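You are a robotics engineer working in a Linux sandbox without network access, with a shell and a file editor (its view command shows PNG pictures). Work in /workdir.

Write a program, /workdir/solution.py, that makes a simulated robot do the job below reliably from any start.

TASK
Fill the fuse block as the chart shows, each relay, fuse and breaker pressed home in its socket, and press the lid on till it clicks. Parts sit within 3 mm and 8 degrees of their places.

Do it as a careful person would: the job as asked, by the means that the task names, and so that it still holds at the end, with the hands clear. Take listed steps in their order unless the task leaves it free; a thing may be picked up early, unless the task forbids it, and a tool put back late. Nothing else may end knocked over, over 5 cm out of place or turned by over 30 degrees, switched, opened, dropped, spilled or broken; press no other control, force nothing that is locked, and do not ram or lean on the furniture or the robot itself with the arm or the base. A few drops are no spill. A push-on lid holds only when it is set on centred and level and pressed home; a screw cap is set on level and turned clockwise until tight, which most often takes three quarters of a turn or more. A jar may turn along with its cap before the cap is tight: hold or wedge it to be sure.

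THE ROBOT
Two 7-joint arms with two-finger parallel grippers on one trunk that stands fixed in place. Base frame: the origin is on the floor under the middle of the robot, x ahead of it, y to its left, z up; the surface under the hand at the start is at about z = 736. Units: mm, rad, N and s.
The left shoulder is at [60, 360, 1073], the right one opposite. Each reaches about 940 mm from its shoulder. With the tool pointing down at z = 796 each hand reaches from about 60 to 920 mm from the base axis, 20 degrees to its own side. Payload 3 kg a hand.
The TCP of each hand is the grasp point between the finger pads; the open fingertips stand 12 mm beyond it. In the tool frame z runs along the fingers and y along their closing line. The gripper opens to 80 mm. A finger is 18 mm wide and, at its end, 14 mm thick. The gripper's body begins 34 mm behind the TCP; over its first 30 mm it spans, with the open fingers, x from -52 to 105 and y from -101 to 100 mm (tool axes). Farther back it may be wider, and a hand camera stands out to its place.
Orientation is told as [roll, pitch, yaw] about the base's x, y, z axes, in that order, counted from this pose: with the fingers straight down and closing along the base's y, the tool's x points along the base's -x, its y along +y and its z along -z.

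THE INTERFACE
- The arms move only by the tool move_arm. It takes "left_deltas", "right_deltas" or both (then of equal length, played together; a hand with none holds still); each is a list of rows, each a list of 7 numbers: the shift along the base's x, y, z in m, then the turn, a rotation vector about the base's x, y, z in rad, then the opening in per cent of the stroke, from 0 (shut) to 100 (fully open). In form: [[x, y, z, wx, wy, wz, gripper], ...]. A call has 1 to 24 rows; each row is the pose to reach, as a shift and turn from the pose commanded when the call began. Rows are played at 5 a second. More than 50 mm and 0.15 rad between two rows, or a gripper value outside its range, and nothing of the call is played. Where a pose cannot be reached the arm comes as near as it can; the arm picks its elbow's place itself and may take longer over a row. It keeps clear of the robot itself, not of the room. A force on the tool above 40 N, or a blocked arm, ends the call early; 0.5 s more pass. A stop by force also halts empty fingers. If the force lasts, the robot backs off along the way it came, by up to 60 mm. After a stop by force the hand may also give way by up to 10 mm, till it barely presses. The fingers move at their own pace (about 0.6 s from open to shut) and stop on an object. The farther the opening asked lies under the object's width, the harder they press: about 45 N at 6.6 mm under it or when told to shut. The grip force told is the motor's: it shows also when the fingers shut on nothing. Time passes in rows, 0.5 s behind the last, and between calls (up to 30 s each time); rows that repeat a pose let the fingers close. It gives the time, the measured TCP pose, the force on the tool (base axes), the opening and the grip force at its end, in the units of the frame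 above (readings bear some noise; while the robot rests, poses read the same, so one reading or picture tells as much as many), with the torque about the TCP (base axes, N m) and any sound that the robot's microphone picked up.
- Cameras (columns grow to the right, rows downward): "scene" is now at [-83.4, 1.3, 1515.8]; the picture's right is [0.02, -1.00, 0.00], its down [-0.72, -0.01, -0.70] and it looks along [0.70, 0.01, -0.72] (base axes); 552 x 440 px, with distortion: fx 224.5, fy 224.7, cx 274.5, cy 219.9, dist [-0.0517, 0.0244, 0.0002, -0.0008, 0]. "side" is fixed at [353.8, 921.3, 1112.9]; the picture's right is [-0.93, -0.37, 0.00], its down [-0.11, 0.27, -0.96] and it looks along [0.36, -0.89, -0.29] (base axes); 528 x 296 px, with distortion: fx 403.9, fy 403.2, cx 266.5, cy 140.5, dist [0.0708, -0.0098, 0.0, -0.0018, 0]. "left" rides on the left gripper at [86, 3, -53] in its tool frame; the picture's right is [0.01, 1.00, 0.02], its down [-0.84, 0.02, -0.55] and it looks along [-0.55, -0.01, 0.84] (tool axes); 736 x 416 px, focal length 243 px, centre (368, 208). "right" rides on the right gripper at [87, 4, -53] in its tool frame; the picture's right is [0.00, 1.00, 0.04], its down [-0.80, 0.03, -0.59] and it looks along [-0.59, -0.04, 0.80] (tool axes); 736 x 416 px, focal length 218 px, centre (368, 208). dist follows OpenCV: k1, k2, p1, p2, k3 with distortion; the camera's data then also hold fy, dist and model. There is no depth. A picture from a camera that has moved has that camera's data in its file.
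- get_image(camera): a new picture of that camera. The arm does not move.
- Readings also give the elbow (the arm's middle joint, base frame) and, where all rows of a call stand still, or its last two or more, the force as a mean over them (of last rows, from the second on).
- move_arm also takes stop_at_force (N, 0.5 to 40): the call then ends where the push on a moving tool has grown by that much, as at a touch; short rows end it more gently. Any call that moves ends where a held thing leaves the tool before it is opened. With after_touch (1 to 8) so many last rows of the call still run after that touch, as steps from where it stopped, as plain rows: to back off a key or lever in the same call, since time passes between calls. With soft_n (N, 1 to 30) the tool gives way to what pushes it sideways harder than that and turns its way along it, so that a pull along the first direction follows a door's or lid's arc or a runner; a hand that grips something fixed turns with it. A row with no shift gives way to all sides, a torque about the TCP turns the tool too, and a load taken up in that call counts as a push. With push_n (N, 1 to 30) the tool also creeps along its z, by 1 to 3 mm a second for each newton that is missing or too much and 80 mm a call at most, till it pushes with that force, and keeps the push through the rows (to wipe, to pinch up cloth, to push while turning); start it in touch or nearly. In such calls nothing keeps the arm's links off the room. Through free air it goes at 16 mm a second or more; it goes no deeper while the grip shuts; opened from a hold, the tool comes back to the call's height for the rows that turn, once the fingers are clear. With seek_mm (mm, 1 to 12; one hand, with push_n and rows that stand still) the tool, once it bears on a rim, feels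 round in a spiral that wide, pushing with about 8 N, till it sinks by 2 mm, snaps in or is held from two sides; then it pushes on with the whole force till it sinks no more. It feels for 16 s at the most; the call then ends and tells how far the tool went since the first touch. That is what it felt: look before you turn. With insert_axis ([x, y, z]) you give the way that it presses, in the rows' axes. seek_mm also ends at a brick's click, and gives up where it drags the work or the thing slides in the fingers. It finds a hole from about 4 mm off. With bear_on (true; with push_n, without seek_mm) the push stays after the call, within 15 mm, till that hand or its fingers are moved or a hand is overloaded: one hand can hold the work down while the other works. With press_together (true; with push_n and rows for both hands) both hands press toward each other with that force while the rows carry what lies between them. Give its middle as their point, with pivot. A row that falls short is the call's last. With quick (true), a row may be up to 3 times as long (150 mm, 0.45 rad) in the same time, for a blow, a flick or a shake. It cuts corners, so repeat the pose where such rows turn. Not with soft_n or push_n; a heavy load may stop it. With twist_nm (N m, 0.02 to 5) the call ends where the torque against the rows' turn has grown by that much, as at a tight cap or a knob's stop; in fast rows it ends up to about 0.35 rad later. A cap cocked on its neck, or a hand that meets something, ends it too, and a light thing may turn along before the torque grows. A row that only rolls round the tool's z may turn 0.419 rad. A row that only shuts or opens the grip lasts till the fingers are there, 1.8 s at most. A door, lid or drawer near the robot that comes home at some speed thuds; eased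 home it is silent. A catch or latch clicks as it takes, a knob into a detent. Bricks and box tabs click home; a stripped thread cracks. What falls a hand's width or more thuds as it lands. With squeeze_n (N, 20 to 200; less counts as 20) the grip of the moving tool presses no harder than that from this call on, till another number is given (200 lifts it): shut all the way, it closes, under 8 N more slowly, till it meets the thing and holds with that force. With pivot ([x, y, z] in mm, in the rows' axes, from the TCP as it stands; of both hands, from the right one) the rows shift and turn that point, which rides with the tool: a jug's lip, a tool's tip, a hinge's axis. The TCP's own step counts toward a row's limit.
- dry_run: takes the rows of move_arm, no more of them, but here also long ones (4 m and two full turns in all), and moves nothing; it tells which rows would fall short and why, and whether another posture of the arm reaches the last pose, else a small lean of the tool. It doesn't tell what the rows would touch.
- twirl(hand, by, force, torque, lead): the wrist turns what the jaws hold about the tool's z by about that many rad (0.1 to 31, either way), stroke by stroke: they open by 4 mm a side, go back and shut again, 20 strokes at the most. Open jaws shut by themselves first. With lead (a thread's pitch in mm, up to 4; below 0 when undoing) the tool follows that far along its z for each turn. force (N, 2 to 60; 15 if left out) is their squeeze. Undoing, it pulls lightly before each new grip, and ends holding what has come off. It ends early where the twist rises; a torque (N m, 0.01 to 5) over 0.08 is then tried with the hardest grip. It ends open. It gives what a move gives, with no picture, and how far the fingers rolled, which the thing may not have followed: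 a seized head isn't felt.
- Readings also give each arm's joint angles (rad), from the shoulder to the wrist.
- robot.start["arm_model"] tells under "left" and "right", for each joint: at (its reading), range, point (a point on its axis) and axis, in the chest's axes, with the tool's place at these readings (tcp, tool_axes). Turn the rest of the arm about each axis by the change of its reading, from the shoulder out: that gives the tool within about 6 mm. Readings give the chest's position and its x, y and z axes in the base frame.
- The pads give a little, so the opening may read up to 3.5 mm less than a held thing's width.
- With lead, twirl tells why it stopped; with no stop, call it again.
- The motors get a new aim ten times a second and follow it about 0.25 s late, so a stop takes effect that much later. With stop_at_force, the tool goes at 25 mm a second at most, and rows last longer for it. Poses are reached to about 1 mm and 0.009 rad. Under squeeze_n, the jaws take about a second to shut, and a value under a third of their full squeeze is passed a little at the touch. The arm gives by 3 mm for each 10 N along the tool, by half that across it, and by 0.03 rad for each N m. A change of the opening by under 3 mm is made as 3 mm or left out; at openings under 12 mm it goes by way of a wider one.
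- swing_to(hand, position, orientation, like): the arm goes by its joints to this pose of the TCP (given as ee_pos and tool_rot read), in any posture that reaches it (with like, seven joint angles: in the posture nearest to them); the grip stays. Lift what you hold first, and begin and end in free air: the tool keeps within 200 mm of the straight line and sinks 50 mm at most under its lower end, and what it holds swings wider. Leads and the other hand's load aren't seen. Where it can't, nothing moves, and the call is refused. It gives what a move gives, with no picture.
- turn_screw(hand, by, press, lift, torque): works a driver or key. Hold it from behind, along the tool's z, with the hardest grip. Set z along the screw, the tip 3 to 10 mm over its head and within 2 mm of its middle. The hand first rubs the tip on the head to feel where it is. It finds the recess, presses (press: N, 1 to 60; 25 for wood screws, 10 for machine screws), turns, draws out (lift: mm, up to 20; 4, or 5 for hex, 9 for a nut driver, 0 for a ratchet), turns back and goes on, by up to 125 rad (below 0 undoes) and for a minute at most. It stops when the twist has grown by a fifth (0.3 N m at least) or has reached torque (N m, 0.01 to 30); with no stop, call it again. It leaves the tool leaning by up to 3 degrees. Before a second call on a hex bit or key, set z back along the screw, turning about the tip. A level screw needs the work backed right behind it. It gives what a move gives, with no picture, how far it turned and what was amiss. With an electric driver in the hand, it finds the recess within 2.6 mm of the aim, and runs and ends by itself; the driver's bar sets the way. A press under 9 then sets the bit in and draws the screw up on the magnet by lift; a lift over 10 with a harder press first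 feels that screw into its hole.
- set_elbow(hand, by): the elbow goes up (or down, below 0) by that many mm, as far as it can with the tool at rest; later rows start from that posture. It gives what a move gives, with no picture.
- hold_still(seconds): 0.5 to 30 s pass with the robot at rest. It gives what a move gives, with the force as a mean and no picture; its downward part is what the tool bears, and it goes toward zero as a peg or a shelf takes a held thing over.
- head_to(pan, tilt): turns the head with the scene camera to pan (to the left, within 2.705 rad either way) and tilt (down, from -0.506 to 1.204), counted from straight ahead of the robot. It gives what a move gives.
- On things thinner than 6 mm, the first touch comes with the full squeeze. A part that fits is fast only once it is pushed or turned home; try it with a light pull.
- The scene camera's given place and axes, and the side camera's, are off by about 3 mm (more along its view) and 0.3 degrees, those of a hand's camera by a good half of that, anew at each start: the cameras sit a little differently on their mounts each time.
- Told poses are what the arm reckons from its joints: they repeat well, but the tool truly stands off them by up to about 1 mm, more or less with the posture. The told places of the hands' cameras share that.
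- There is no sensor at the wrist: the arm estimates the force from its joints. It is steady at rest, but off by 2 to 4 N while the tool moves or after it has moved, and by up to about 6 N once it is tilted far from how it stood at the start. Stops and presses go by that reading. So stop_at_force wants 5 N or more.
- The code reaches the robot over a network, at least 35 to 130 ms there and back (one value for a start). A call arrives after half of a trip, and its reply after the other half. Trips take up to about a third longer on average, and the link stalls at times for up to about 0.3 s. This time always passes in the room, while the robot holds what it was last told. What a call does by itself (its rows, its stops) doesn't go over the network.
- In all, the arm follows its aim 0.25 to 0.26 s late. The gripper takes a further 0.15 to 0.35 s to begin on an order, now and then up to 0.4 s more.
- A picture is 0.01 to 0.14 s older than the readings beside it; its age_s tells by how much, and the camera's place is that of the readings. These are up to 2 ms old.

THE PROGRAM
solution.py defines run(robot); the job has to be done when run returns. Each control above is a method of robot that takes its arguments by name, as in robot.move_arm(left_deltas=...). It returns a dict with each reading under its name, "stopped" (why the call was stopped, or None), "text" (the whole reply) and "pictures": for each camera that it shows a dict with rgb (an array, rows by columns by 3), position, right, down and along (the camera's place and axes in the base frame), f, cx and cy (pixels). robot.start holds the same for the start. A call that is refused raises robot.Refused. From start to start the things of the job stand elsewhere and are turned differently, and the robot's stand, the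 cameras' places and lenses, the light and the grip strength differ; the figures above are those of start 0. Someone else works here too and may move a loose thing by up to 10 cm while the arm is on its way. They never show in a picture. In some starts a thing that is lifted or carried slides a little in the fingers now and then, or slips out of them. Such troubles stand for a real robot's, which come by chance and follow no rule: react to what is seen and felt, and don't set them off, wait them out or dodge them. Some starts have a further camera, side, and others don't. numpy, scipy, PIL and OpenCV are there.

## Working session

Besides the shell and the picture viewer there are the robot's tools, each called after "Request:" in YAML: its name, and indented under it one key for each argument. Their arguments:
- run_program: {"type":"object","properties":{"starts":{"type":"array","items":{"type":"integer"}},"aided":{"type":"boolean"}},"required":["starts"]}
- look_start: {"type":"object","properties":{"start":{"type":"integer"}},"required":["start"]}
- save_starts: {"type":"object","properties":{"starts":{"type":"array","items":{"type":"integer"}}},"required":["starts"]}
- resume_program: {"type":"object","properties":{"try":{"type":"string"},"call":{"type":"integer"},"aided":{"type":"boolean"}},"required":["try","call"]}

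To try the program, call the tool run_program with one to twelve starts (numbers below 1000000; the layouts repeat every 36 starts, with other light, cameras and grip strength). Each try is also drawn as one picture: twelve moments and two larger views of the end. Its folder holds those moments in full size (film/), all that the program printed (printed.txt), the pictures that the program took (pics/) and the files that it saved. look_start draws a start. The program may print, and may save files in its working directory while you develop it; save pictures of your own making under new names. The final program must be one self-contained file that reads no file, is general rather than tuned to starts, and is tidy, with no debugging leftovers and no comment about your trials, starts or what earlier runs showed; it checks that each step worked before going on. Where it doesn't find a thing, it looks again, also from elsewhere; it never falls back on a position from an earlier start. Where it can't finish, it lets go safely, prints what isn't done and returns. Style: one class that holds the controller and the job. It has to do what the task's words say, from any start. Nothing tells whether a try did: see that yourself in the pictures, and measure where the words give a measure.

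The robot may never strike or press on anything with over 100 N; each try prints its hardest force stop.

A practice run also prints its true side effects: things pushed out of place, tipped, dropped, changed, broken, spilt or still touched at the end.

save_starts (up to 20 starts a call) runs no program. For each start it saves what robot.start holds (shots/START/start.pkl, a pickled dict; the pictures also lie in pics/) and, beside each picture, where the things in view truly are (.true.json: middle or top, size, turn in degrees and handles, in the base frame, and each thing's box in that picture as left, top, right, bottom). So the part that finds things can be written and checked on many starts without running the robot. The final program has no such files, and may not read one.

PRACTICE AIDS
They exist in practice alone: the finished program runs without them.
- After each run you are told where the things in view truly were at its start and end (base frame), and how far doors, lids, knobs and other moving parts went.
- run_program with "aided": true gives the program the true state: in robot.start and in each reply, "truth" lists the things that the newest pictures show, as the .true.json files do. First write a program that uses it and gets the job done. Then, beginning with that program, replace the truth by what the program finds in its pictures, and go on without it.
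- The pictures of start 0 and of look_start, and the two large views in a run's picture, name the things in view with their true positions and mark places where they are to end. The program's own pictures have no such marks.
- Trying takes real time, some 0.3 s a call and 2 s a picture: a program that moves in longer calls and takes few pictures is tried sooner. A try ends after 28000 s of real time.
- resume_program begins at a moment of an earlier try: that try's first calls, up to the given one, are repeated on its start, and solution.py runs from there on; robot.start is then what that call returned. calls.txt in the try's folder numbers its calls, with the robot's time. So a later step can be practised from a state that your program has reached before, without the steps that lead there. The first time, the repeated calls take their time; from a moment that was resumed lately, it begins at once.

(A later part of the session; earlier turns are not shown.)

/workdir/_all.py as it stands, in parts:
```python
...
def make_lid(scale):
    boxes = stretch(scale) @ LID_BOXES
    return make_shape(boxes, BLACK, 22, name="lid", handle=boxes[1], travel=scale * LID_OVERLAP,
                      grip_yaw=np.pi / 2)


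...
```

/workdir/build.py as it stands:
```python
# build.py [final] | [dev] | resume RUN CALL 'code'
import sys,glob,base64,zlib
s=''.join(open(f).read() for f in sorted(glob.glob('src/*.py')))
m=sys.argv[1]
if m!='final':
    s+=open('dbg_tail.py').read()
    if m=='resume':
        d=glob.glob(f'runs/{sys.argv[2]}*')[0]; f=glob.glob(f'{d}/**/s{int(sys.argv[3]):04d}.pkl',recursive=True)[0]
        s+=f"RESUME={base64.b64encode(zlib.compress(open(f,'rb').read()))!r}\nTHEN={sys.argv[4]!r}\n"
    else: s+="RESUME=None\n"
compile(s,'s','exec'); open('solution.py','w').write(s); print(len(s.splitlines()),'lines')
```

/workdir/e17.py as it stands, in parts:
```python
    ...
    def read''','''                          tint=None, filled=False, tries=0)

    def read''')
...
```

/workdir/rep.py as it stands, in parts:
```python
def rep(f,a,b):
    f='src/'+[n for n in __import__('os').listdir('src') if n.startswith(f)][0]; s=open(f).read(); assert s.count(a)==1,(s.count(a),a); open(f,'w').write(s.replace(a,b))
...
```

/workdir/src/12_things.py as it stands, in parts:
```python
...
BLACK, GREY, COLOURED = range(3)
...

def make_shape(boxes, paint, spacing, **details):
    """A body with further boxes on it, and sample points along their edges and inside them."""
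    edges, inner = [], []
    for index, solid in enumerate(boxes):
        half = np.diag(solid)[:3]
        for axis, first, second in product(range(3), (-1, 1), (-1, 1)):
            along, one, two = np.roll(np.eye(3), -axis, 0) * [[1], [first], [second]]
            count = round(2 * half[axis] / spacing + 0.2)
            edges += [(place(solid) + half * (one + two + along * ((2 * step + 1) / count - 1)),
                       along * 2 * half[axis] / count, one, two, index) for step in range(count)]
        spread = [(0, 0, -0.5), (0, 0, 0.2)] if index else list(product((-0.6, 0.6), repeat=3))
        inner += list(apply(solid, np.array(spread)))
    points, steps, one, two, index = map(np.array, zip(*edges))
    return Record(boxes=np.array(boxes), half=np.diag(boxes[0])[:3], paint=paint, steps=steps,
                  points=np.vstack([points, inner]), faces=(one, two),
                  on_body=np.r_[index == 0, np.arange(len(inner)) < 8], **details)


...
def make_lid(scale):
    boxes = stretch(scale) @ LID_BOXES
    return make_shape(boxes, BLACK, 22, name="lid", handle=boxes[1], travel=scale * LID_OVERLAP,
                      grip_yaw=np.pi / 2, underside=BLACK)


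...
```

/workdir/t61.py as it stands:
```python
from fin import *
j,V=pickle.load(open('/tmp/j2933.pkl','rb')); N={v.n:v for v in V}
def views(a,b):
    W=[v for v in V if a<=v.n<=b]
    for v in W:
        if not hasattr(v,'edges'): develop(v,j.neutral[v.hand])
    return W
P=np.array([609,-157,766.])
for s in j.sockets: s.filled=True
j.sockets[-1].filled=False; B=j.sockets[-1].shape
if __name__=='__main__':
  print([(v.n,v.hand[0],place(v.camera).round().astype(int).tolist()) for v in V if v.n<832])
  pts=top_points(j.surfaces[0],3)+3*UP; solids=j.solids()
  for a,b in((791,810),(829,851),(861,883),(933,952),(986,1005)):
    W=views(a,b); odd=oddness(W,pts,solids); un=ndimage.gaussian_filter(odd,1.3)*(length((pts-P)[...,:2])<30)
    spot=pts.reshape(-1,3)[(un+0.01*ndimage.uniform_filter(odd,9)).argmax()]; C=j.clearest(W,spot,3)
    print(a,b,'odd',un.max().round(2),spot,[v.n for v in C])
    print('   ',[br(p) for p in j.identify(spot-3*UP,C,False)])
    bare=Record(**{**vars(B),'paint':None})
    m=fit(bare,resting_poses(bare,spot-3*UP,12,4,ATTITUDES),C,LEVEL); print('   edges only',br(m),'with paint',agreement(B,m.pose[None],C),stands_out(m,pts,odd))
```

```bash
cd /workdir && cat src/30_motion.py src/40_plan.py
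```

```text
    # ------------------------------------------------------------------ kinematics

    def pose(self, hand):
        """The tool's measured pose, corrected for the offset between the arms."""
        attitude = np.eye(4)
        attitude[:3, :3] = Rotation.from_euler("xyz", self.state[hand + "_tool_rot"]).as_matrix()
        return shift(*(self.state[hand + "_ee_pos"] + self.arm_offset[hand])) @ attitude @ TOOL_DOWN

    def joints(self, hand):
        return np.array(self.state[hand + "_joint angles"])

    def opening(self, hand):
        return self.state[hand + "_opening"]

    def shoulder(self, hand):
        return apply(self.chest, np.array(self.arms[hand]["point"]))[0]

    def forward(self, hand, joints):
        """Tool poses, joint axes and joint points for a stack of joint angles."""
        arm = self.arms[hand]
        frame = np.tile(self.chest, (len(joints), 1, 1))
        axes, points = [], []
        for axis, point, angle in zip(arm["axis"], np.array(arm["point"]), (joints - arm["at"]).T):
            axes.append(frame[:, :3, :3] @ axis)
            points.append(frame[:, :3, :3] @ point + place(frame))
            step = turn(*np.outer(axis, angle))
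            step[:, :3, 3] = point - step[:, :3, :3] @ point
            frame = frame @ step
        tool = shift(*arm["tcp"])
        tool[:3, :3] = np.transpose(arm["tool_axes"])
        return frame @ tool, np.stack(axes, 1), np.stack(points, 1)

    def solve(self, hand, goals, seeds=None, margin=0.12):
        """Elbow-up joint angles for a stack of poses, and which of them are reached."""
        low, high = np.transpose(self.arms[hand]["range"]) + [[margin], [-margin]]
        low[3] = 0.55 + margin
        low[2], high[2] = -0.9, 0.9
        if seeds is None:
            bearing = heading(place(goals) - self.shoulder(hand))
            yaw = np.arctan2(-goals[:, 0, 1] - goals[:, 1, 0], goals[:, 1, 1] - goals[:, 0, 0])
            gap = (low[6] + high[6]) / 2 - np.pi
            joints = np.tile([0.0, 0.3, 0.0, 1.9, 0.0, 0.9, 0.0], (len(goals), 1))
            joints[:, 0] = -SIDE[hand] * bearing
            joints[:, 6] = (SIDE[hand] * (yaw - bearing) - gap) % (2 * np.pi) + gap
        else:
            joints = np.broadcast_to(seeds, (len(goals), 7))
        for step in range(30):
            poses, axes, points = self.forward(hand, joints)
            error = np.hstack([(place(goals) - place(poses)) / 300, rotation_between(poses, goals)])
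            reached = np.abs(error).max(1) < 1e-3
            settling = seeds is None and step < 12
            if reached.all() and not settling:
                break
            levers = np.cross(axes, place(poses)[:, None] - points) / 300
            columns = np.concatenate([levers, axes], 2)
            pull = joints * [0, 0, -0.4 * settling, 0, 0, 0, 0]
            free = np.ones(joints.shape, bool)
            for _ in range(2):
                active = columns * free[..., None]
                jacobian = np.swapaxes(active, 1, 2)
                rest = error[..., None] - jacobian @ pull[..., None]
                weights = np.linalg.solve(jacobian @ active + 3e-4 * np.eye(6), rest)
                change = pull + (active @ weights)[..., 0]
                free = ~((joints >= high) & (change > 0) | (joints <= low) & (change < 0))
            change /= np.maximum(1, np.abs(change).max(1, keepdims=True) / 0.4)
            joints = np.clip(joints + change, low, high)
        return joints, reached

    # ------------------------------------------------------------------ motion

    def move(self, hand, goal=None, opening=None, step=45.0, rest=0, **options):
        """Go straight to a pose, so many mm a row. Returns whether nothing stopped the move."""
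        if opening is not None:
            self.asked_opening[hand] = float(np.clip(opening, 0, STROKE))
        while True:
            start = self.pose(hand)
            end = start if goal is None else goal
            way, twist = place(end) - place(start), rotation_between(start, end)
            count = int(max(length(way) / step, length(twist) / 0.14)) + 1
            shares = [*np.arange(1, count + 1) / count, *[1.0] * rest]
            percent = 100 * self.asked_opening[hand] / STROKE
            rows = [np.r_[way * share / 1000, twist * share, percent].tolist() for share in shares]
            self.state = self.robot.move_arm(**{hand + "_deltas": rows[:24]}, **options)
            self.snapped |= "snap" in str(self.state.get("heard"))
            if self.state["stopped"] or any("out of reach" in key for key in self.state):
                return False
            if count <= 24:
                return True

    def swing(self, hand, goal, joints):
        """Go by the joints to a pose in the given posture."""
        angles = Rotation.from_matrix((goal @ TOOL_DOWN)[:3, :3]).as_euler("xyz")
        try:
            self.state = self.robot.swing_to(
                hand=hand, position=(place(goal) - self.arm_offset[hand]).tolist(),
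                orientation=angles.tolist(), like=joints.tolist())
        except self.robot.Refused:
            return False
        return not self.state["stopped"]

    def leeway(self, hand, start, end):
        """How much more room a swing between two postures has than it needs."""
        path = self.forward(hand, np.linspace(start, end, 40))[0]
        boxes = path[:, None] @ self.body(hand)
        room = np.minimum(clearance(boxes, self.obstacles(hand)), lowest(boxes) - self.ground[2, 3])
        return room.min() - min(15, room[0] - 2, room[-1] - 2)

    def retreat(self, hand, joints):
        """Postures that lead from a given one to the arm drawn in; at need it rises first."""
        drawn_in = np.array([joints[0], 0, 0, 2.3, 0, 0.84, joints[6]])
        if self.leeway(hand, joints, drawn_in) >= 0:
            return [drawn_in]
        x, z = grid((0, -40, -100), (40, 80, 130))
        raised = self.solve(hand, shift(x, 0, z) @ self.forward(hand, joints[None])[0], joints)[0]
        rooms = [min(self.leeway(hand, joints, posture), self.leeway(hand, posture, drawn_in))
                 for posture in raised]
        return [raised[np.argmax(rooms)], drawn_in]

    def travel(self, hand, goal, joints):
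        """Swing to a pose: directly if that way is free, else drawn in and high over the table."""
        if self.leeway(hand, self.joints(hand), joints) >= 0 and self.swing(hand, goal, joints):
            return
        for posture in self.retreat(hand, self.joints(hand)) + self.retreat(hand, joints)[::-1]:
            self.check_grip(hand)
            self.swing(hand, self.forward(hand, posture[None])[0][0], posture)
        self.check_grip(hand)
        arrived = self.swing(hand, goal, joints)
        self.check_grip(hand)
        if not arrived:
            raise RuntimeError(f"the {hand} hand did not get through")

    def carry(self, hand, goal, joints):
        """Take a held thing to a pose, low and slowly. It is turned round in front of the block."""
        height = max(self.pose(hand)[2, 3], goal[2, 3])
        postures = self.solve(hand, shift(self.front(), 0, [height] * 2) @ TOOL_DOWN)[0]
        postures[:, 6] = self.joints(hand)[6], joints[6]
        before, after = self.forward(hand, postures)[0]
        for pose in (before, after, goal):
            arrived = (pose is after and self.swing(hand, after, postures[1])
                       or self.move(hand, pose, step=30))
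            self.check_grip(hand)
            if self.state["stopped"] or pose is goal and not arrived:
                raise RuntimeError(f"the {hand} hand did not get through")

    def front(self):
        """How far ahead of the robot things are best handled."""
        forward = self.ground[:3, 0]
        return (place(self.ground) @ forward - FORECOURT) / forward[0]

    def go(self, hand, goals, costs):
        """Travel to the cheapest of some poses in free air."""
        way = self.choose(hand, goals, costs, self.body(hand), self.obstacles(hand), 20, np.eye(4))
        if not way:
            raise RuntimeError(f"the {hand} hand has no free pose")
        self.travel(hand, way.goal, way.joints)

    def park(self, hand):
        goal = shift(380, SIDE[hand] * 430, 980) @ TOOL_DOWN
        if length(place(self.pose(hand)) - place(goal)) > 10:
            self.travel(hand, goal, self.solve(hand, goal[None])[0][0])

    def nearest_hands(self, point):
        return sorted(HANDS, key=lambda hand: length(self.shoulder(hand) - point))

    def rise(self, hand, height=HOVER):
        self.move(hand, shift(z=height) @ self.pose(hand))

    def check_grip(self, hand):
        """Raise if what the hand held has left its fingers, and note where to look for it."""
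        held = self.held[hand]
        if held and self.opening(hand) < held.width - 5:
            self.held[hand] = None
            below = shift(*place(self.pose(hand))[:2], self.ground[2, 3] + 20)
            below[2, 3] += BLOCK_HEIGHT * covered(place(below)[None], self.solids())[0]
            self.leave(held.shape, below)
            raise RuntimeError(f"the {held.shape.name} slipped out of the {hand} hand")

    def leave(self, shape, pose):
        """Note a thing that has not been looked at since it was handled."""
        things = self.lids if shape.name == "lid" else self.parts
        things.append(Record(shape=shape, pose=pose, score=None, tint=self.aim.tint))

    # ------------------------------------------------------------------ planning

    def gripper(self, hand, opening):
        """Boxes round the fingers, the palm, the camera and the wrist, in the tool's frame."""
        x, y, z = place(self.mount[hand])
        fingers = [box(9, side * (opening / 2 + np.array(across)), along) for side in (-1, 1)
                   for across, along in (((0, 14.5), FINGERTIP), ((0, 25), (-36, -12)))]
        return np.array(fingers + [
            box(22, 104, (-50, -34)), box(33, 104, (-100, -50)), box((-54, 0), 17, (-90, -48)),
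            box((0, x + 27), (y - 27, y + 27), (-105, z + 3)), box(50, 50, (-280, -100))])

    def body(self, hand):
        """Boxes round a hand and what it holds, in the tool's frame."""
        held = boxes_of(filter(None, [self.held[hand]]))
        return np.concatenate([self.gripper(hand, self.opening(hand)), held])

    def solids(self):
        """Boxes round all that stands on the table, except the loose parts."""
        seated = [socket for socket in self.sockets if socket.filled]
        return np.concatenate([self.fixtures, boxes_of(seated + self.lids)])

    def clutter(self):
        return np.concatenate([self.solids(), boxes_of(self.parts)])

    def obstacles(self, hand):
        return np.concatenate([self.clutter(), self.pose(OTHER[hand]) @ self.body(OTHER[hand])])

    def in_range(self, hand, goals):
        """Which poses keep the wrist within the arm's length and off the other, parked arm."""
        wrists = place(goals @ shift(z=-207))
        apart = (wrists[:, 0] > 590) | (SIDE[hand] * wrists[:, 1] > -200)
        return apart & (length(wrists - self.shoulder(hand)) < 810)

    def choose(self, hand, goals, costs, body, obstacles, room=1.0, before=shift(z=HOVER),
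               margin=0.12):
        """The cheapest goal that is free and in reach, as is the pose before it; else None.

        The answer holds the joint angles for the pose before.
        """
        order = np.argsort(costs)
        order = order[(self.in_range(hand, goals) & (costs < np.inf))[order]]
        for first in range(0, len(order), 150):
            batch = np.array(order[first:first + 150])
            boxes = goals[batch, None] @ body
            gaps = np.minimum(clearance(boxes, obstacles), clearance(before @ boxes, obstacles))
            free = (gaps >= room) & (lowest(boxes) > self.ground[2, 3])
            if not free.any():
                continue
            batch = batch[free]
            joints, reached = self.solve(hand, goals[batch], margin=margin)
            wrists = shift(*self.forward(hand, joints)[2][:, 5].T)
            reached &= clearance(wrists[:, None] @ box(45, 45, 72), obstacles) > 0
            joints, approached = self.solve(hand, before @ goals[batch], joints)
            total = (costs[batch] + 0.1 * np.abs(joints - self.joints(hand)).max(1)
                     - 0.05 * np.minimum(gaps[free], 8))
            if np.any(reached & approached):
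                best = np.where(reached & approached, total, np.inf).argmin()
                return Record(hand=hand, index=batch[best], goal=goals[batch[best]],
                              joints=joints[best], cost=total[best])
        return None

    def plan_seating(self, hand, socket, grip):
        """How a hand with the given grip reaches a socket, either way round."""
        goals = socket.pose @ turn(z=[0, np.pi]) @ grip
        body = self.gripper(hand, grip_width(socket.shape, grip))
        return self.choose(hand, goals, np.zeros(2), body, self.solids(), -1, margin=0.3)

    def seating_grips(self, socket):
        """For each hand, the grips with which it can fill a socket; leaning ones only at need."""
        tiers = [0], [10, -10], [20, -20]
        for pitches in [sum(tiers, [])] if socket.shape.name == "lid" else tiers:
            grips = top_grips(socket.shape, np.multiply(pitches, DEG))
            usable = {hand: grips[[bool(self.plan_seating(hand, socket, grip)) for grip in grips]]
                      for hand in HANDS}
            if any(map(len, usable.values())):
                break
        return usable

    def floor_under(self, thing):
        """Height of a thing's underside, or of the surface below it if that seems higher."""
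        middle = place(thing.pose)[None]
        tops = [solid[2, 2:].sum() for solid in self.solids()
                if hidden(middle, middle - 30 * UP, solid[None])[0]]
        return max(lowest(boxes_of([thing])[:1]), self.ground[2, 3],
                   *[top for top in tops if top < middle[0, 2]])

    def plan_grip(self, hand, thing, grips):
        """The best way for a hand to take a thing with one of the given grips."""
        goals = thing.pose @ grips
        steep = -goals[:, 2, 2] > np.cos(53 * DEG)
        widths = grip_width(thing.shape, grips).round(1)
        floor = self.floor_under(thing) + 1.3
        for play, width in product((13, 6), np.unique(widths[steep])):
            body = self.gripper(hand, width + play)
            options = goals[steep & (widths == width)]
            steepness = np.minimum(-options[:, 2, 2], 1)
            back = np.maximum(0, floor - lowest(options[:, None] @ body[:4])) / steepness
            costs = np.arccos(steepness) + np.linspace(0, 0.5, len(options))
            costs[back > 14] = np.inf
            way = self.choose(hand, options @ shift(z=-back), self.varied(costs, thing), body,
                              self.clutter())
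            if way:
                way.width, way.play = width, play
                return way
        return None

    def plan_pick(self, thing, socket):
        """A way to take a thing: to seat it at once, to pass it on, or else to move it."""
        hands = self.nearest_hands(place(thing.pose))
        choices = [("seat", hand, socket.grips[hand]) for hand in hands]
        choices += [("pass", hand, side_grips(thing.shape)) for hand in hands
                    if thing.shape.name != "lid" and len(socket.grips[OTHER[hand]])]
        choices += [("move", hand, grips)
                    for grips, hand in product(carrying_grips(thing.shape), hands)]
        for purpose, hand, grips in choices:
            way = self.plan_grip(hand, thing, grips)
            if way:
                way.purpose = purpose
                return way
        return None

    def plan_laying(self, hand, socket):
        """A way to put a held thing down, a part on its side, where it can be taken better."""
        held = self.held[hand]
        if held.shape.name == "lid":
            attitudes, awkward, middle = ATTITUDES[:1], np.zeros(1), 300 * SIDE[hand]
        else:
            tilt, roll = grid(np.arange(0, 181, 15) * DEG, np.arange(4) * np.pi / 2)
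            attitudes, awkward, middle = turn(y=tilt) @ turn(z=roll), 10 * np.abs(np.cos(tilt)), 0
        tools = attitudes @ inverse(held.pose)
        body = np.concatenate([self.gripper(hand, held.width + 16), boxes_of([held])])
        bottoms = lowest(tools[:, None] @ body)
        awkward += lowest(attitudes[:, None] @ held.shape.boxes) - bottoms
        tool = (shift(z=self.ground[2, 3] + 1 - bottoms) @ tools)[awkward.argmin()]

        x, y, yaw = grid(np.arange(360, 700, 25), middle + np.arange(-250, 251, 25),
                         np.arange(12) * 30 * DEG)
        spots = shift(x, y, self.ground[2, 3])
        depth, side, _ = place(inverse(self.ground) @ spots).T
        room = clearance(spots[:, None] @ box(1, 1, (0, 20)), self.clutter(), 150)
        room = np.minimum(room, -beyond(depth, side, (375, 600)))
        costs = 0.002 * np.abs(y - middle) + ((depth + FORECOURT) / 65) ** 2 - 0.015 * room
        costs += 0.3 * self.chance.random(len(costs)) - 0.4 * np.cos(2 * yaw)
        costs += self.setbacks_at(spots)
        costs[beyond(depth, side, (340, 590)) > -held.shape.half.max()] = np.inf
        goals, ways = shift(x, y) @ turn(z=yaw) @ tool, []
        for _ in range(20):
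            way = self.choose(hand, goals, costs, body, self.clutter(), 6)
            if not way:
                break
            ways.append(way)
            after = self.plan_pick(Record(shape=held.shape, pose=way.goal @ held.pose), socket)
            if after and after.purpose != "move":
                return way
            costs += 0.3 * (yaw == yaw[way.index])
            costs += 0.3 * (length(place(spots) - place(spots[way.index])) < 40)
        return next(iter(ways), None)

    def plan_slide(self, thing, socket):
        """A way to slide a thing nearer or into the open, with a fingertip on its top."""
        hands = self.nearest_hands(place(thing.pose))
        shoulder = self.shoulder(hands[0])
        own, clutter = boxes_of([thing]), self.clutter()
        compass = np.arange(24) * 15 * DEG + heading(self.ground[:, 0])
        bearings, spans = grid(compass, (25, 50, 80, 110, 150))
        slides = turn(z=bearings) @ shift(spans) @ turn(z=-bearings)
        tracks = np.linspace(np.eye(4), slides, 12, axis=1)
        gaps = clearance(tracks[:, :, None] @ own, self.solids(), 60)
        ends = slides @ thing.pose
        reaches = length((place(ends) - shoulder)[:, :2])
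        costs = (0.004 * spans - 0.02 * gaps[:, -1] + self.setbacks_at(ends)
                 + 0.02 * np.maximum(0, reaches - 770)
                 + 0.4 * np.maximum(0, np.minimum(gaps[:, 0], 1) - gaps.min(1))
                 - 0.06 * clearance(tracks[:, 3:, None] @ own, boxes_of(self.parts), 10).min(1))
        for index in np.argsort(costs)[:40]:
            after = Record(shape=thing.shape, pose=ends[index])
            costs[index] -= 2 * bool(self.plan_pick(after, socket))

        top = 1 / np.abs(inverse(own[0])[:3, 2]).max()
        top += thing.shape.travel * (thing.pose[2, 2] < -0.7)
        spot = place(thing.pose) + top * UP
        if thing.shape.name == "lid":
            sides = place(thing.pose @ shift([40, -40, 0, 0], [0, 0, 65, -65], top))
            spot = sides[length(sides - shoulder).argmin()]
        touches = {(hand, opening): self.fingertip_poses(hand, spot, opening)
                   for hand, opening in product(hands, (0, STROKE))}
        indices, openings = grid(range(len(slides)), (0, STROKE))
        best = np.argsort(self.varied(costs, thing)[indices] + 0.6 * openings / STROKE)[:140]
        for (index, opening), hand in product(zip(indices[best], openings[best]), hands):
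            starts, body = touches[hand, opening], self.gripper(hand, opening)
            if not len(starts):
                continue
            swept = tracks[index, ::-2, None, None] @ starts[:, None] @ body
            usable = clearance(swept, clutter).min(0) > 1
            usable &= self.solve(hand, slides[index] @ starts)[1]
            leans = np.where(usable, np.arccos(-starts[:, 2, 2]), np.inf)
            way = self.choose(hand, starts, leans, body, clutter)
            if way and self.solve(hand, tracks[index] @ way.goal, way.joints, 0.06)[1].all():
                way.purpose, way.slide, way.opening = "slide", slides[index], opening
                return way
        return None

    def fingertip_poses(self, hand, spot, opening):
        """Some free poses in reach, leaning in any way, with the lower fingertip on a spot.

        An open hand stands beside the spot, and so reaches where a shut one has no room.
        """
        lean, aside, roll = self.chance.uniform((0.01, -1, -np.pi), (0.95, 1, np.pi), (8000, 3)).T
        bearing = heading(spot - self.shoulder(hand)) + aside + (np.pi - 1) * aside ** 5
        tools = turn(z=bearing) @ turn(y=-lean) @ facing(roll)
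        x, y = np.clip(tools[:, 2, :2].T / 0.15, -1, 1) * [[7], [4]]
        tools = shift(*spot) @ tools @ shift(x, y + np.sign(y) * (opening / 2 + 7), -FINGERTIP)
        body = self.gripper(hand, opening)
        tools = tools[self.in_range(hand, tools)]
        tools = tools[lowest(tools[:, None] @ body) > self.ground[2, 3]]
        room = clearance(tools[:, None] @ body, self.clutter(), 8)
        costs = np.arccos(-tools[:, 2, 2]) - 0.05 * room + 0.5 * self.chance.random(len(tools))
        tools = tools[room > 1][np.argsort(costs[room > 1])[:600]]
        return tools[self.solve(hand, tools)[1]][:100] if len(tools) else tools

    def varied(self, costs, thing):
        """Costs that differ from the last time if something has gone wrong at a thing's place."""
        return costs + 0.25 * self.setbacks_at(thing.pose) * self.chance.random(len(costs))

    def setbacks_at(self, poses):
        """How often a thing near each pose has been left short of its socket."""
        return sum(length(spot - place(poses)) < 30 for spot in self.setbacks)
```

```bash
cd /workdir && cat src/60_act.py; cat rep.py; cat fin.py
```

```text
    # ------------------------------------------------------------------ handling things

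    def take(self, hand, shape, pose, width):
        """Shut the fingers, which centre and square a thing. Returns whether it is there."""
        self.move(hand, opening=0)
        if abs(self.opening(hand) - width) > 3.5:
            return False
        inside = inverse(self.pose(hand)) @ pose
        across = inside[:3, np.abs(inside[1, :3]).argmax()]
        squared = turn(*np.cross(across * np.sign(across[1]), (0, 1, 0))) @ inside
        squared[:3, 3] = place(inside) * (1, 0, 1)
        self.held[hand] = Record(shape=shape, pose=squared, width=width)
        return True

    def release(self, hand, play):
        self.held[hand] = None
        self.move(hand, opening=self.opening(hand) + play)

    def pick(self, thing, way):
        hand = way.hand
        self.park(OTHER[hand])
        self.travel(hand, shift(z=HOVER) @ way.goal, way.joints)
        along_pads = unit(UP - way.goal[:3, 1] * way.goal[2, 1])
        near = shift(*20 * along_pads) @ way.goal
        if (self.move(hand, shift(z=30) @ near, way.width + way.play, step=15)
                and self.move(hand, near, step=5, stop_at_force=12)):
            self.move(hand, way.goal, step=4, stop_at_force=12)
        taken = (length(place(self.pose(hand)) - place(way.goal)) < 3
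                 and self.take(hand, thing.shape, thing.pose, way.width))
        if taken and not self.move(hand, shift(z=20) @ way.goal, step=5, stop_at_force=15):
            self.check_grip(hand)
            taken = self.strain(hand, STEADY_PULL, 50,
                                lambda: self.pose(hand)[2, 3] > way.goal[2, 3] + 18)
        if not taken:
            self.release(hand, max(way.width + way.play - self.opening(hand), 4))
            self.rise(hand)
            raise RuntimeError(f"the {hand} hand did not get hold of the {thing.shape.name}")
        self.move(hand, shift(z=HOVER) @ way.goal, step=20)
        self.check_grip(hand)

    def lay_down(self, hand, socket):
        held = self.held[hand]
        way = self.plan_laying(hand, socket)
        if not way:
            raise RuntimeError(f"there is no free spot for the {held.shape.name}")
        self.park(OTHER[hand])
        self.carry(hand, shift(z=HOVER) @ way.goal, way.joints)
        self.move(hand, shift(z=60) @ way.goal, step=25)
        self.check_grip(hand)
        self.set_down(hand)

    def set_down(self, hand):
        """Lower a held thing until it touches, and let go of it."""
        held = self.held[hand]
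        height = lowest(self.pose(hand) @ self.body(hand)) - self.ground[2, 3]
        self.move(hand, shift(z=1 - height) @ self.pose(hand), step=3, stop_at_force=8)
        self.leave(held.shape, self.pose(hand) @ held.pose)
        self.release(hand, 16)
        self.rise(hand)

    def slide(self, thing, way):
        hand = way.hand
        self.park(OTHER[hand])
        self.travel(hand, shift(z=HOVER) @ way.goal, way.joints)
        self.move(hand, shift(z=40) @ way.goal, way.opening, step=15)
        touched = not self.move(hand, shift(z=-8) @ way.goal, step=2, stop_at_force=6)
        if not touched or self.pose(hand)[2, 3] > way.goal[2, 3] + 12:
            self.rise(hand)
            raise RuntimeError(f"the fingertips did not get onto the {thing.shape.name}")
        start = self.pose(hand)
        self.move(hand, shift(z=-2) @ start)
        self.move(hand, way.slide @ shift(z=-2) @ start, step=3, stop_at_force=14)
        self.leave(thing.shape, shift(*(place(self.pose(hand)) - place(start))[:2]) @ thing.pose)
        self.rise(hand)

    def hand_over(self, giver, grips):
        """Pass a part to the other hand, which takes it from the top with one of the grips."""
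        taker, held = OTHER[giver], self.held[giver]
        x, z = grid(np.arange(420, 561, 20), self.ground[2, 3] + np.array([115, 135, 160]))
        offers = shift(x, 0, z) @ turn(x=-SIDE[giver] * 55 * DEG) @ facing(-SIDE[giver] * 90 * DEG)
        both = np.concatenate([self.body(giver), *[
            held.pose @ grip @ self.gripper(taker, STROKE) for grip in grips[:2]]])
        costs = 0.01 * np.abs(x - self.front()) + 0.03 * z
        offer = self.choose(giver, offers, costs, both, self.clutter(), 15, np.eye(4))
        if not offer:
            raise RuntimeError("there is no room to pass a part on")
        self.carry(giver, offer.goal, offer.joints)

        part = self.pose(giver) @ held.pose
        width, before = grip_width(held.shape, grips[0]), shift(*70 * part[:3, 2])
        giving_hand = self.pose(giver) @ self.gripper(giver, held.width)
        way = self.choose(taker, part @ grips, 0.05 * grips[:, 2, 3],
                          self.gripper(taker, width + 12), giving_hand, -0.5, before)
        if not way:
            raise RuntimeError(f"the {held.shape.name} sits badly in the {giver} hand")
        self.travel(taker, before @ way.goal, way.joints)
        taken = (self.move(taker, way.goal @ shift(z=-25), width + 16, step=10)
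                 and self.move(taker, way.goal, step=5, stop_at_force=10)
                 and self.take(taker, held.shape, self.pose(giver) @ held.pose, width))
        leaving = giver if taken else taker
        self.release(leaving, 14)
        self.move(leaving, self.pose(leaving) @ shift(z=-100), step=15)
        self.park(leaving)
        self.check_grip(OTHER[leaving])
        if not taken:
            raise RuntimeError(f"the {taker} hand did not get the {held.shape.name} from the other")

    def strain(self, hand, force, steps, done):
        """Pull up, or below zero push down, with a steady force, yielding to forces from the side.

        Returns whether the aim was reached within so many steps. The load is taken off again.
        """
        aim, felt, reached = place(self.pose(hand)), np.zeros(3), False
        for _ in range(steps):
            step = np.clip(0.17 * (felt + force * UP), -6, 6) + 0.2 * self.chance.normal(size=3)
            if not self.move(hand, shift(*step) @ self.pose(hand), step=3, rest=2):
                return done()
            aim, felt, reached = aim + step, np.array(self.state[hand + "_wrist_force"]), done()
            if reached:
                break
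        self.move(hand, shift(*place(self.pose(hand)) - aim) @ self.pose(hand), step=5)
        return reached or done()

    def bear_down(self, hand):
        """Press until something snaps. Returns whether it has."""
        return self.snapped or self.strain(hand, -HARD_PUSH, 14, lambda: self.snapped)

    def tamp(self, hand, socket, goal):
        """Press on the top of a thing that sticks in its socket, with the fingers shut."""
        top = (socket.pose @ socket.shape.handle)[2, 2:].sum() + socket.shape.travel
        self.move(hand, shift(z=top + FINGERTIP + 6 - goal[2, 3]) @ goal, step=10)
        self.move(hand, opening=0)
        return self.bear_down(hand)

    def enter(self, hand, socket, goal):
        """Feel for the place where a held thing yields to a light push or sinks below the rim."""
        rim = socket.shape.travel
        for offset in np.multiply(SEARCH, 1.6 + 0.7 * (socket.tries % 3)):
            above = shift(*goal[:2, :2] @ offset, rim + 6) @ goal
            self.move(hand, shift(z=6) @ above, step=5, stop_at_force=10)
            self.move(hand, above, stop_at_force=10)
            heights = []
            for force in (TOUCH, LIGHT_PUSH):
                self.check_grip(hand)
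                self.move(hand, shift(z=-30) @ self.pose(hand), step=2, stop_at_force=force)
                if self.snapped:
                    return True
                heights.append(self.pose(hand)[2, 3] - goal[2, 3])
            self.check_grip(hand)
            if heights[1] < max(heights[0] - 2.5, rim - 3.5):
                return True
            self.rise(hand, 25)
        return False

    def press_home(self, hand, socket):
        """Set a held thing into its socket and press it until it snaps in."""
        name = socket.shape.name
        way = self.plan_seating(hand, socket, inverse(self.held[hand].pose))
        if not way:
            raise RuntimeError(f"the {name} sits badly in the {hand} hand")
        self.carry(hand, shift(z=65) @ way.goal, way.joints)
        self.snapped = False
        entered = self.enter(hand, socket, way.goal)
        socket.tries += 1
        if not entered:
            if socket is not self.rim and socket.tries > 1:
                self.leave(socket.shape, socket.pose)  # so as to look what lies on the socket
            raise RuntimeError(f"the {name} does not go in")
        self.bear_down(hand)
        self.release(hand, 6)
        socket.filled = self.snapped or self.tamp(hand, socket, way.goal)
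        self.rise(hand)
        if not socket.filled:
            self.leave(socket.shape, socket.pose)
            raise RuntimeError(f"the {name} did not snap in")

    def free_hands(self, socket):
        """After a setback, lift the hands clear and put down what they hold."""
        for hand in HANDS:
            lack = self.block_top()[2, 3] + HOVER - self.pose(hand)[2, 3]
            if lack > 0 and self.pose(hand)[2, 2] < -0.8:
                self.rise(hand, lack)
        for hand in HANDS:
            self.attempt(self.check_grip, hand)
            for _ in range(3):
                if self.held[hand]:
                    self.attempt(self.lay_down, hand, socket)
            if self.held[hand]:
                self.set_down(hand)

    def advance(self, thing, socket, aside=False):
        """Bring a thing into its socket, or else (or if asked) aside, where it is easy to take."""
        self.parts = [part for part in self.parts if part is not thing]
        self.lids = [lid for lid in self.lids if lid is not thing]
        others = len(self.parts + self.lids)
        self.aim, socket.grips = socket, self.seating_grips(socket)
        try:
            way = self.plan_pick(thing, socket) or self.plan_slide(thing, socket)
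            if not way:
                raise RuntimeError(f"the {thing.shape.name} cannot be reached")
            if way.purpose == "slide":
                self.slide(thing, way)
                return
            self.pick(thing, way)
            if way.purpose == "move" or aside:
                self.lay_down(way.hand, socket)
            elif way.purpose == "pass":
                self.hand_over(way.hand, socket.grips[OTHER[way.hand]])
                self.press_home(OTHER[way.hand], socket)
            else:
                self.press_home(way.hand, socket)
        except RuntimeError:
            self.free_hands(socket)
            if len(self.parts + self.lids) == others:
                self.leave(thing.shape, thing.pose)
            raise
        finally:
            if not socket.filled:
                self.setbacks.append(place(thing.pose))
def rep(f,a,b):
    f='src/'+[n for n in __import__('os').listdir('src') if n.startswith(f)][0]; s=open(f).read(); assert s.count(a)==1,(s.count(a),a); open(f,'w').write(s.replace(a,b))
def cut(f,a,b,new):
    f='src/'+[n for n in __import__('os').listdir('src') if n.startswith(f)][0]; s=open(f).read(); assert s.count(a)==1,(s.count(a),a); i=s.index(a); j=s.index(b,i+1) if b else len(s); open(f,'w').write(s[:i]+new+s[j:])
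# replay helpers for runs of the final build (pictures + json only)
from dev import *
import json
class Fin:
    def __init__(s,run):
        s.d=glob.glob(f'runs/{run}')[0]; s.F=sorted([f for f in glob.glob(s.d+'/pics/*.png') if '/000_' not in f],key=lambda f:int(f.split('/')[-1].split('_')[0]))
        class R: start=pickle.load(open(f'shots/{run.split("start")[1]}/start.pkl','rb')); Refused=KeyError
        j=s.j=FuseBlockJob(R); j.state=dict(j.state); s.i=0
        j.park=j.go=lambda *a,**k:None; j.picture=lambda h:s.next(); j.look=lambda *a,**k:s.next()
        V=[s.view(i) for i in range(1,20,2)]; j.calibrate(V); j.spare_views=V; s.i=20; j.read_chart(0)
    def next(s): s.i+=1; return s.view(s.i-1)
    def view(s,i):
        j=s.j; f=s.F[i]; h=f[:-4].split('_')[-1]; p=json.load(open(f[:-4]+'.json')); p['rgb']=cv2.imread(f)[:,:,::-1].copy()
        T=shift(*p['position']); T[:3,:3]=np.transpose([p['right'],p['down'],p['along']]); T=T@inverse(j.mount[h])
        j.state[h+'_ee_pos']=place(T); j.state[h+'_tool_rot']=Rotation.from_matrix((T@TOOL_DOWN)[:3,:3]).as_euler('xyz')
        v=j.make_view(h,p); v.n=int(f.split('/')[-1].split('_')[0]); return v
def br(p): return f'{getattr(p.shape,"name","")} {place(p.pose).round(1)} ax {p.pose[:3,2].round(2)} s={p.score:.2f}'+(f' hue {heading(p.tint)/DEG:.0f}' if hasattr(p,'tint') else '')
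```

```bash
cd /workdir && python - <<'E'
from rep import *
rep('12','''def make_shape(boxes, paint, spacing, **details):
    """A body with further boxes on it, and sample points along their edges and inside them."""
    edges, inner = [], []
''','''def make_shape(boxes, paint, spacing, **details):
    """A body with further boxes on it, and sample points along their edges and inside them."""
    details.setdefault("underside", paint)
    edges, inner = [], []
''')
rep('12','grip_yaw=np.pi / 2, underside=BLACK)','grip_yaw=np.pi / 2)')
s=open('t61.py').read()
s=s.replace("P=np.array([609","for s in j.sockets+j.lids+[j.rim]: s.shape.underside=COLOURED if s.shape.name=='breaker' else s.shape.paint\nP=np.array([609")
open('t61.py','w').write(s)
E
python build.py dev && timeout 500 python smoke.py 020_start6 200 | tail -1; grep "Traceback\|Error" /tmp/smoke/log.txt; python t61.py
```

```text
1801 lines
2 setbacks; Not in place:Traceback (most recent call last):
  File "/workdir/t61.py", line 8, in <module>
    for s in j.sockets+j.lids+[j.rim]: s.shape.underside=COLOURED if s.shape.name=='breaker' else s.shape.paint
                                                                     ^^^^^^^
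AttributeError: 'NoneType' object has no attribute 'shape'
```

```bash
cd /workdir && sed -i 's/j.sockets+j.lids+\[j.rim\]/j.sockets+j.lids/' t61.py && python t61.py
```

```text
[(781, 'l', [652, 59, 962]), (783, 'l', [652, 136, 941]), (785, 'l', [643, 124, 962]), (787, 'l', [605, 190, 941]), (789, 'l', [730, 3, 962]), (791, 'l', [728, 81, 941]), (793, 'l', [721, 68, 962]), (795, 'l', [722, 145, 941]), (798, 'l', [714, 133, 962]), (800, 'l', [635, 129, 941]), (802, 'l', [457, 203, 956]), (804, 'l', [475, 476, 956]), (806, 'l', [701, 512, 949]), (808, 'l', [635, 230, 956]), (810, 'l', [807, 249, 955]), (813, 'r', [501, -132, 952]), (815, 'r', [584, -395, 952]), (817, 'r', [764, -361, 927]), (819, 'r', [681, -115, 952]), (821, 'r', [844, -92, 953]), (823, 'r', [658, -7, 958]), (825, 'r', [724, -45, 939]), (829, 'l', [652, 59, 962]), (831, 'l', [651, 137, 941])]
791 810 odd 0.8 [ 613.9  -152.57  751.33] [800]
    ['large relay [ 621.7 -148.8  761.2] ax [-0.99 -0.15  0.  ] s=-0.08', 'fuse [ 612.7 -151.8  761.8] ax [0.64 0.77 0.  ] s=0.09', 'breaker [ 617.6 -137.4  760.6] ax [-0. -0. -1.] s=0.06']
   edges only breaker [ 609.4 -151.1  753.2] ax [-1.    0.06  0.  ] s=0.28 with paint [-0.11] False
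829 851 odd 0.81 [ 614.26 -155.55  751.33] [847]
    ['fuse [ 614.1 -152.6  751.8] ax [-0.53  0.85  0.05] s=0.08', 'breaker [ 610.  -156.3  760.6] ax [-0. -0. -1.] s=0.03']
   edges only breaker [ 611.5 -139.6  772.4] ax [0. 0. 1.] s=0.30 with paint [-0.1] False
861 883 odd 0.95 [ 611.29 -155.91  751.33] [883, 879, 877]
    ['fuse [ 609.2 -155.   758.3] ax [ 0.  0. -1.] s=0.20', 'breaker [ 609.5 -156.3  760.6] ax [-0. -0. -1.] s=0.31', 'fuse [ 609.8 -155.8  763.5] ax [-0.11  0.1  -0.99] s=0.09', 'breaker [ 609.6 -155.7  761.4] ax [-0.    0.04 -1.  ] s=0.22']
   edges only breaker [ 609.5 -156.2  760.6] ax [ 0.  0. -1.] s=0.39 with paint [0.31] True
933 952 odd 0.94 [ 611.29 -155.91  751.33] [950, 944, 946]
    ['fuse [ 608.6 -155.5  758.3] ax [ 0.  0. -1.] s=0.23', 'breaker [ 609.  -156.2  760.6] ax [-0. -0. -1.] s=0.36', 'fuse [ 607.9 -155.5  762.5] ax [-0.05 -0.07 -1.  ] s=0.19', 'breaker [ 609.2 -156.5  761.3] ax [ 0.01 -0.01 -1.  ] s=0.27']
   edges only breaker [ 609.2 -156.3  760.6] ax [ 0.  0. -1.] s=0.40 with paint [0.36] True
986 1005 odd 0.9 [ 608.67 -159.25  751.33] [1003, 999]
    ['large relay [ 620.  -153.6  761.2] ax [-1.   -0.08  0.  ] s=-0.13', 'small relay [ 612.6 -149.4  769. ] ax [0. 0. 1.] s=-0.15', 'fuse [ 609.3 -156.   758.3] ax [-0. -0. -1.] s=0.15', 'breaker [ 609.7 -157.3  760.6] ax [ 0.  0. -1.] s=0.26', 'fuse [ 609.1 -156.5  763.1] ax [ 0.03  0.15 -0.99] s=0.16', 'breaker [ 608.2 -159.5  763.1] ax [-0.01 -0.03 -1.  ] s=0.28']
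   edges only breaker [ 609.7 -157.4  760.6] ax [-0. -0. -1.] s=0.35 with paint [0.25] True
```

```bash
cd /workdir && python build.py dev && cat up_tail.py >> solution.py && python -c "import ast;ast.parse(open('solution.py').read())" && echo ok
```

```text
1801 lines
ok
```

Request:
run_program:
  starts: [2933,2673,2822,2971]
  aided: true

```text
start 2933: the program ran to its end; ended at 447 s after 251 calls; force stops 0; side effects: none; picture: runs/056_start2933/film.png
truly, at the start (base frame, mm): large relay middle [755.0, 211.0, 761.0], turned 76.0 degrees; large relay middle [530.0, 74.0, 761.0], turned -57.0 degrees; large relay middle [791.0, 54.0, 761.0], turned 177.0 degrees; small relay middle [504.0, 316.0, 755.0], turned -104.0 degrees; small relay middle [822.0, 114.0, 755.0], turned 22.0 degrees; small relay middle [535.0, 182.0, 755.0], turned 48.0 degrees; small relay middle [837.0, -25.0, 755.0], turned -165.0 degrees; red fuse middle [545.0, 9.0, 751.0], turned 1.0 degrees; green fuse middle [785.0, -23.0, 751.0], turned 73.0 degrees; blue fuse middle [591.0, -146.0, 751.0], turned -47.0 degrees; circuit breaker middle [614.0, -191.0, 753.0], turned 98.0 degrees; yellow fuse middle [818.0, -93.0, 751.0], turned 21.0 degrees; orange fuse middle [587.0, -59.0, 751.0], turned 171.0 degrees; green fuse middle [540.0, -288.0, 751.0], turned 163.0 degrees; circuit breaker middle [745.0, -145.0, 753.0], turned 58.0 degrees; fuse block lid middle [847.0, -337.0, 774.0], turned -159.0 degrees
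truly, at the end (base frame, mm): large relay middle [755.0, 211.0, 761.0], turned 76.0 degrees; large relay middle [530.0, 74.0, 761.0], turned -57.0 degrees; large relay middle [791.0, 54.0, 761.0], turned 177.0 degrees; small relay middle [504.0, 316.0, 755.0], turned -104.0 degrees; small relay middle [822.0, 114.0, 755.0], turned 22.0 degrees; small relay middle [535.0, 182.0, 755.0], turned 48.0 degrees; small relay middle [837.0, -25.0, 755.0], turned -165.0 degrees; red fuse middle [491.0, 250.0, 751.0], turned -90.0 degrees; green fuse middle [785.0, -23.0, 751.0], turned 73.0 degrees; blue fuse middle [591.0, -146.0, 751.0], turned -47.0 degrees; circuit breaker middle [647.0, 31.0, 794.0], turned -83.0 degrees; yellow fuse middle [818.0, -93.0, 751.0], turned 21.0 degrees; orange fuse middle [587.0, -59.0, 751.0], turned 171.0 degrees; green fuse middle [540.0, -288.0, 751.0], turned 163.0 degrees; circuit breaker middle [734.0, -90.0, 753.0], turned 55.0 degrees; fuse block lid middle [847.0, -337.0, 774.0], turned -159.0 degrees
1 setbacks; Not in place:

start 2673: the program ran to its end; ended at 542 s after 301 calls; force stops 0; side effects: none; picture: runs/056_start2673/film.png
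truly, at the start (base frame, mm): large relay middle [471.0, 304.0, 755.0], turned -117.0 degrees; large relay middle [753.0, 244.0, 755.0], turned 141.0 degrees; large relay middle [613.0, 240.0, 755.0], turned -87.0 degrees; small relay middle [556.0, 405.0, 749.0], turned -88.0 degrees; small relay middle [516.0, 162.0, 749.0], turned -44.0 degrees; small relay middle [817.0, 170.0, 749.0], turned -45.0 degrees; small relay middle [659.0, 269.0, 749.0], turned -92.0 degrees; red fuse middle [579.0, 179.0, 745.0], turned -29.0 degrees; green fuse middle [805.0, 38.0, 745.0], turned 90.0 degrees; blue fuse middle [594.0, -269.0, 745.0], turned -42.0 degrees; circuit breaker middle [592.0, 3.0, 747.0], turned -29.0 degrees; yellow fuse middle [430.0, 93.0, 745.0], turned 76.0 degrees; orange fuse middle [494.0, -39.0, 745.0], turned -35.0 degrees; green fuse middle [471.0, 27.0, 745.0], turned 47.0 degrees; circuit breaker middle [499.0, 88.0, 747.0], turned 69.0 degrees; fuse block lid middle [854.0, -169.0, 768.0], turned -172.0 degrees
truly, at the end (base frame, mm): large relay middle [471.0, 304.0, 755.0], turned -117.0 degrees; large relay middle [753.0, 244.0, 755.0], turned 141.0 degrees; large relay middle [613.0, 240.0, 755.0], turned -87.0 degrees; small relay middle [556.0, 405.0, 749.0], turned -88.0 degrees; small relay middle [516.0, 162.0, 749.0], turned -44.0 degrees; small relay middle [817.0, 170.0, 749.0], turned -45.0 degrees; small relay middle [659.0, 269.0, 749.0], turned -92.0 degrees; red fuse middle [579.0, 179.0, 745.0], turned -29.0 degrees; green fuse middle [805.0, 38.0, 745.0], turned 90.0 degrees; blue fuse middle [594.0, -269.0, 745.0], turned -42.0 degrees; circuit breaker middle [630.0, 42.0, 788.0], turned 89.0 degrees; yellow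 fuse middle [530.0, 250.0, 745.0], turned 90.0 degrees; orange fuse middle [494.0, -39.0, 745.0], turned -35.0 degrees; green fuse middle [471.0, 27.0, 745.0], turned 47.0 degrees; circuit breaker middle [631.0, 87.0, 788.0], turned 88.0 degrees; fuse block lid middle [854.0, -169.0, 768.0], turned -172.0 degrees
1 setbacks; Not in place:

start 2822: the program ran to its end; ended at 609 s after 331 calls; force stops 0; side effects: none; picture: runs/056_start2822/film.png
truly, at the start (base frame, mm): large relay middle [816.0, 365.0, 748.0], turned 161.0 degrees; large relay middle [811.0, 299.0, 748.0], turned -176.0 degrees; large relay middle [638.0, 185.0, 749.0], turned 104.0 degrees; small relay middle [457.0, 168.0, 742.0], turned -80.0 degrees; small relay middle [523.0, 270.0, 742.0], turned 107.0 degrees; small relay middle [730.0, 476.0, 742.0], turned 17.0 degrees; small relay middle [512.0, 190.0, 742.0], turned 80.0 degrees; red fuse middle [803.0, -92.0, 738.0], turned -158.0 degrees; green fuse middle [409.0, -5.0, 738.0], turned 115.0 degrees; blue fuse middle [653.0, -382.0, 738.0], turned -130.0 degrees; circuit breaker middle [735.0, -70.0, 739.0], turned 52.0 degrees; yellow fuse middle [478.0, 68.0, 738.0], turned 38.0 degrees; orange fuse middle [543.0, -373.0, 738.0], turned 47.0 degrees; green fuse middle [767.0, 35.0, 738.0], turned 141.0 degrees; circuit breaker middle [514.0, -200.0, 739.0], turned -129.0 degrees; fuse block lid middle [832.0, -312.0, 762.0], turned -10.0 degrees
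truly, at the end (base frame, mm): large relay middle [816.0, 365.0, 748.0], turned 161.0 degrees; large relay middle [811.0, 299.0, 748.0], turned -176.0 degrees; large relay middle [638.0, 185.0, 749.0], turned 104.0 degrees; small relay middle [457.0, 168.0, 742.0], turned -80.0 degrees; small relay middle [523.0, 270.0, 742.0], turned 107.0 degrees; small relay middle [730.0, 476.0, 742.0], turned 17.0 degrees; small relay middle [512.0, 190.0, 742.0], turned 80.0 degrees; red fuse middle [803.0, -92.0, 738.0], turned -158.0 degrees; green fuse middle [409.0, -5.0, 738.0], turned 115.0 degrees; blue fuse middle [653.0, -382.0, 738.0], turned -130.0 degrees; circuit breaker middle [598.0, -25.0, 783.0], turned -90.0 degrees; yellow fuse middle [504.0, 50.0, 738.0], turned 90.0 degrees; orange fuse middle [543.0, -373.0, 738.0], turned 47.0 degrees; green fuse middle [767.0, 35.0, 738.0], turned 141.0 degrees; circuit breaker middle [598.0, 23.0, 783.0], turned 89.0 degrees; fuse block lid middle [832.0, -312.0, 762.0], turned -10.0 degrees
2 setbacks; Not in place:

start 2971: the program ran to its end; ended at 530 s after 295 calls; force stops 0; side effects: none; picture: runs/056_start2971/film.png
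truly, at the start (base frame, mm): large relay middle [342.0, 298.0, 754.0], turned 121.0 degrees; large relay middle [699.0, 338.0, 754.0], turned -157.0 degrees; large relay middle [514.0, 141.0, 754.0], turned 100.0 degrees; small relay middle [491.0, 41.0, 748.0], turned 55.0 degrees; small relay middle [581.0, 149.0, 748.0], turned -140.0 degrees; small relay middle [711.0, 188.0, 748.0], turned 129.0 degrees; small relay middle [470.0, 201.0, 748.0], turned -174.0 degrees; red fuse middle [765.0, 16.0, 745.0], turned 136.0 degrees; green fuse middle [763.0, 96.0, 745.0], turned 122.0 degrees; blue fuse middle [887.0, -253.0, 745.0], turned -174.0 degrees; circuit breaker middle [446.0, -250.0, 746.0], turned -178.0 degrees; yellow fuse middle [832.0, -145.0, 745.0], turned -70.0 degrees; orange fuse middle [461.0, -95.0, 745.0], turned -104.0 degrees; green fuse middle [433.0, 55.0, 745.0], turned 162.0 degrees; circuit breaker middle [510.0, -116.0, 746.0], turned -22.0 degrees; fuse block lid middle [684.0, -343.0, 767.0], turned -90.0 degrees
truly, at the end (base frame, mm): large relay middle [342.0, 298.0, 754.0], turned 121.0 degrees; large relay middle [699.0, 338.0, 754.0], turned -157.0 degrees; large relay middle [514.0, 141.0, 754.0], turned 100.0 degrees; small relay middle [491.0, 41.0, 748.0], turned 55.0 degrees; small relay middle [581.0, 149.0, 748.0], turned -140.0 degrees; small relay middle [711.0, 188.0, 748.0], turned 129.0 degrees; small relay middle [470.0, 201.0, 748.0], turned -174.0 degrees; red fuse middle [765.0, 16.0, 745.0], turned 136.0 degrees; green fuse middle [763.0, 96.0, 745.0], turned 122.0 degrees; blue fuse middle [887.0, -253.0, 745.0], turned -174.0 degrees; circuit breaker middle [578.0, -44.0, 787.0], turned 89.0 degrees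; yellow fuse middle [832.0, -145.0, 745.0], turned -70.0 degrees; orange fuse middle [467.0, -124.0, 745.0], turned -89.0 degrees; green fuse middle [433.0, 55.0, 745.0], turned 162.0 degrees; circuit breaker middle [578.0, 0.0, 787.0], turned 89.0 degrees; fuse block lid middle [684.0, -343.0, 767.0], turned -90.0 degrees
1 setbacks; Not in place:
```

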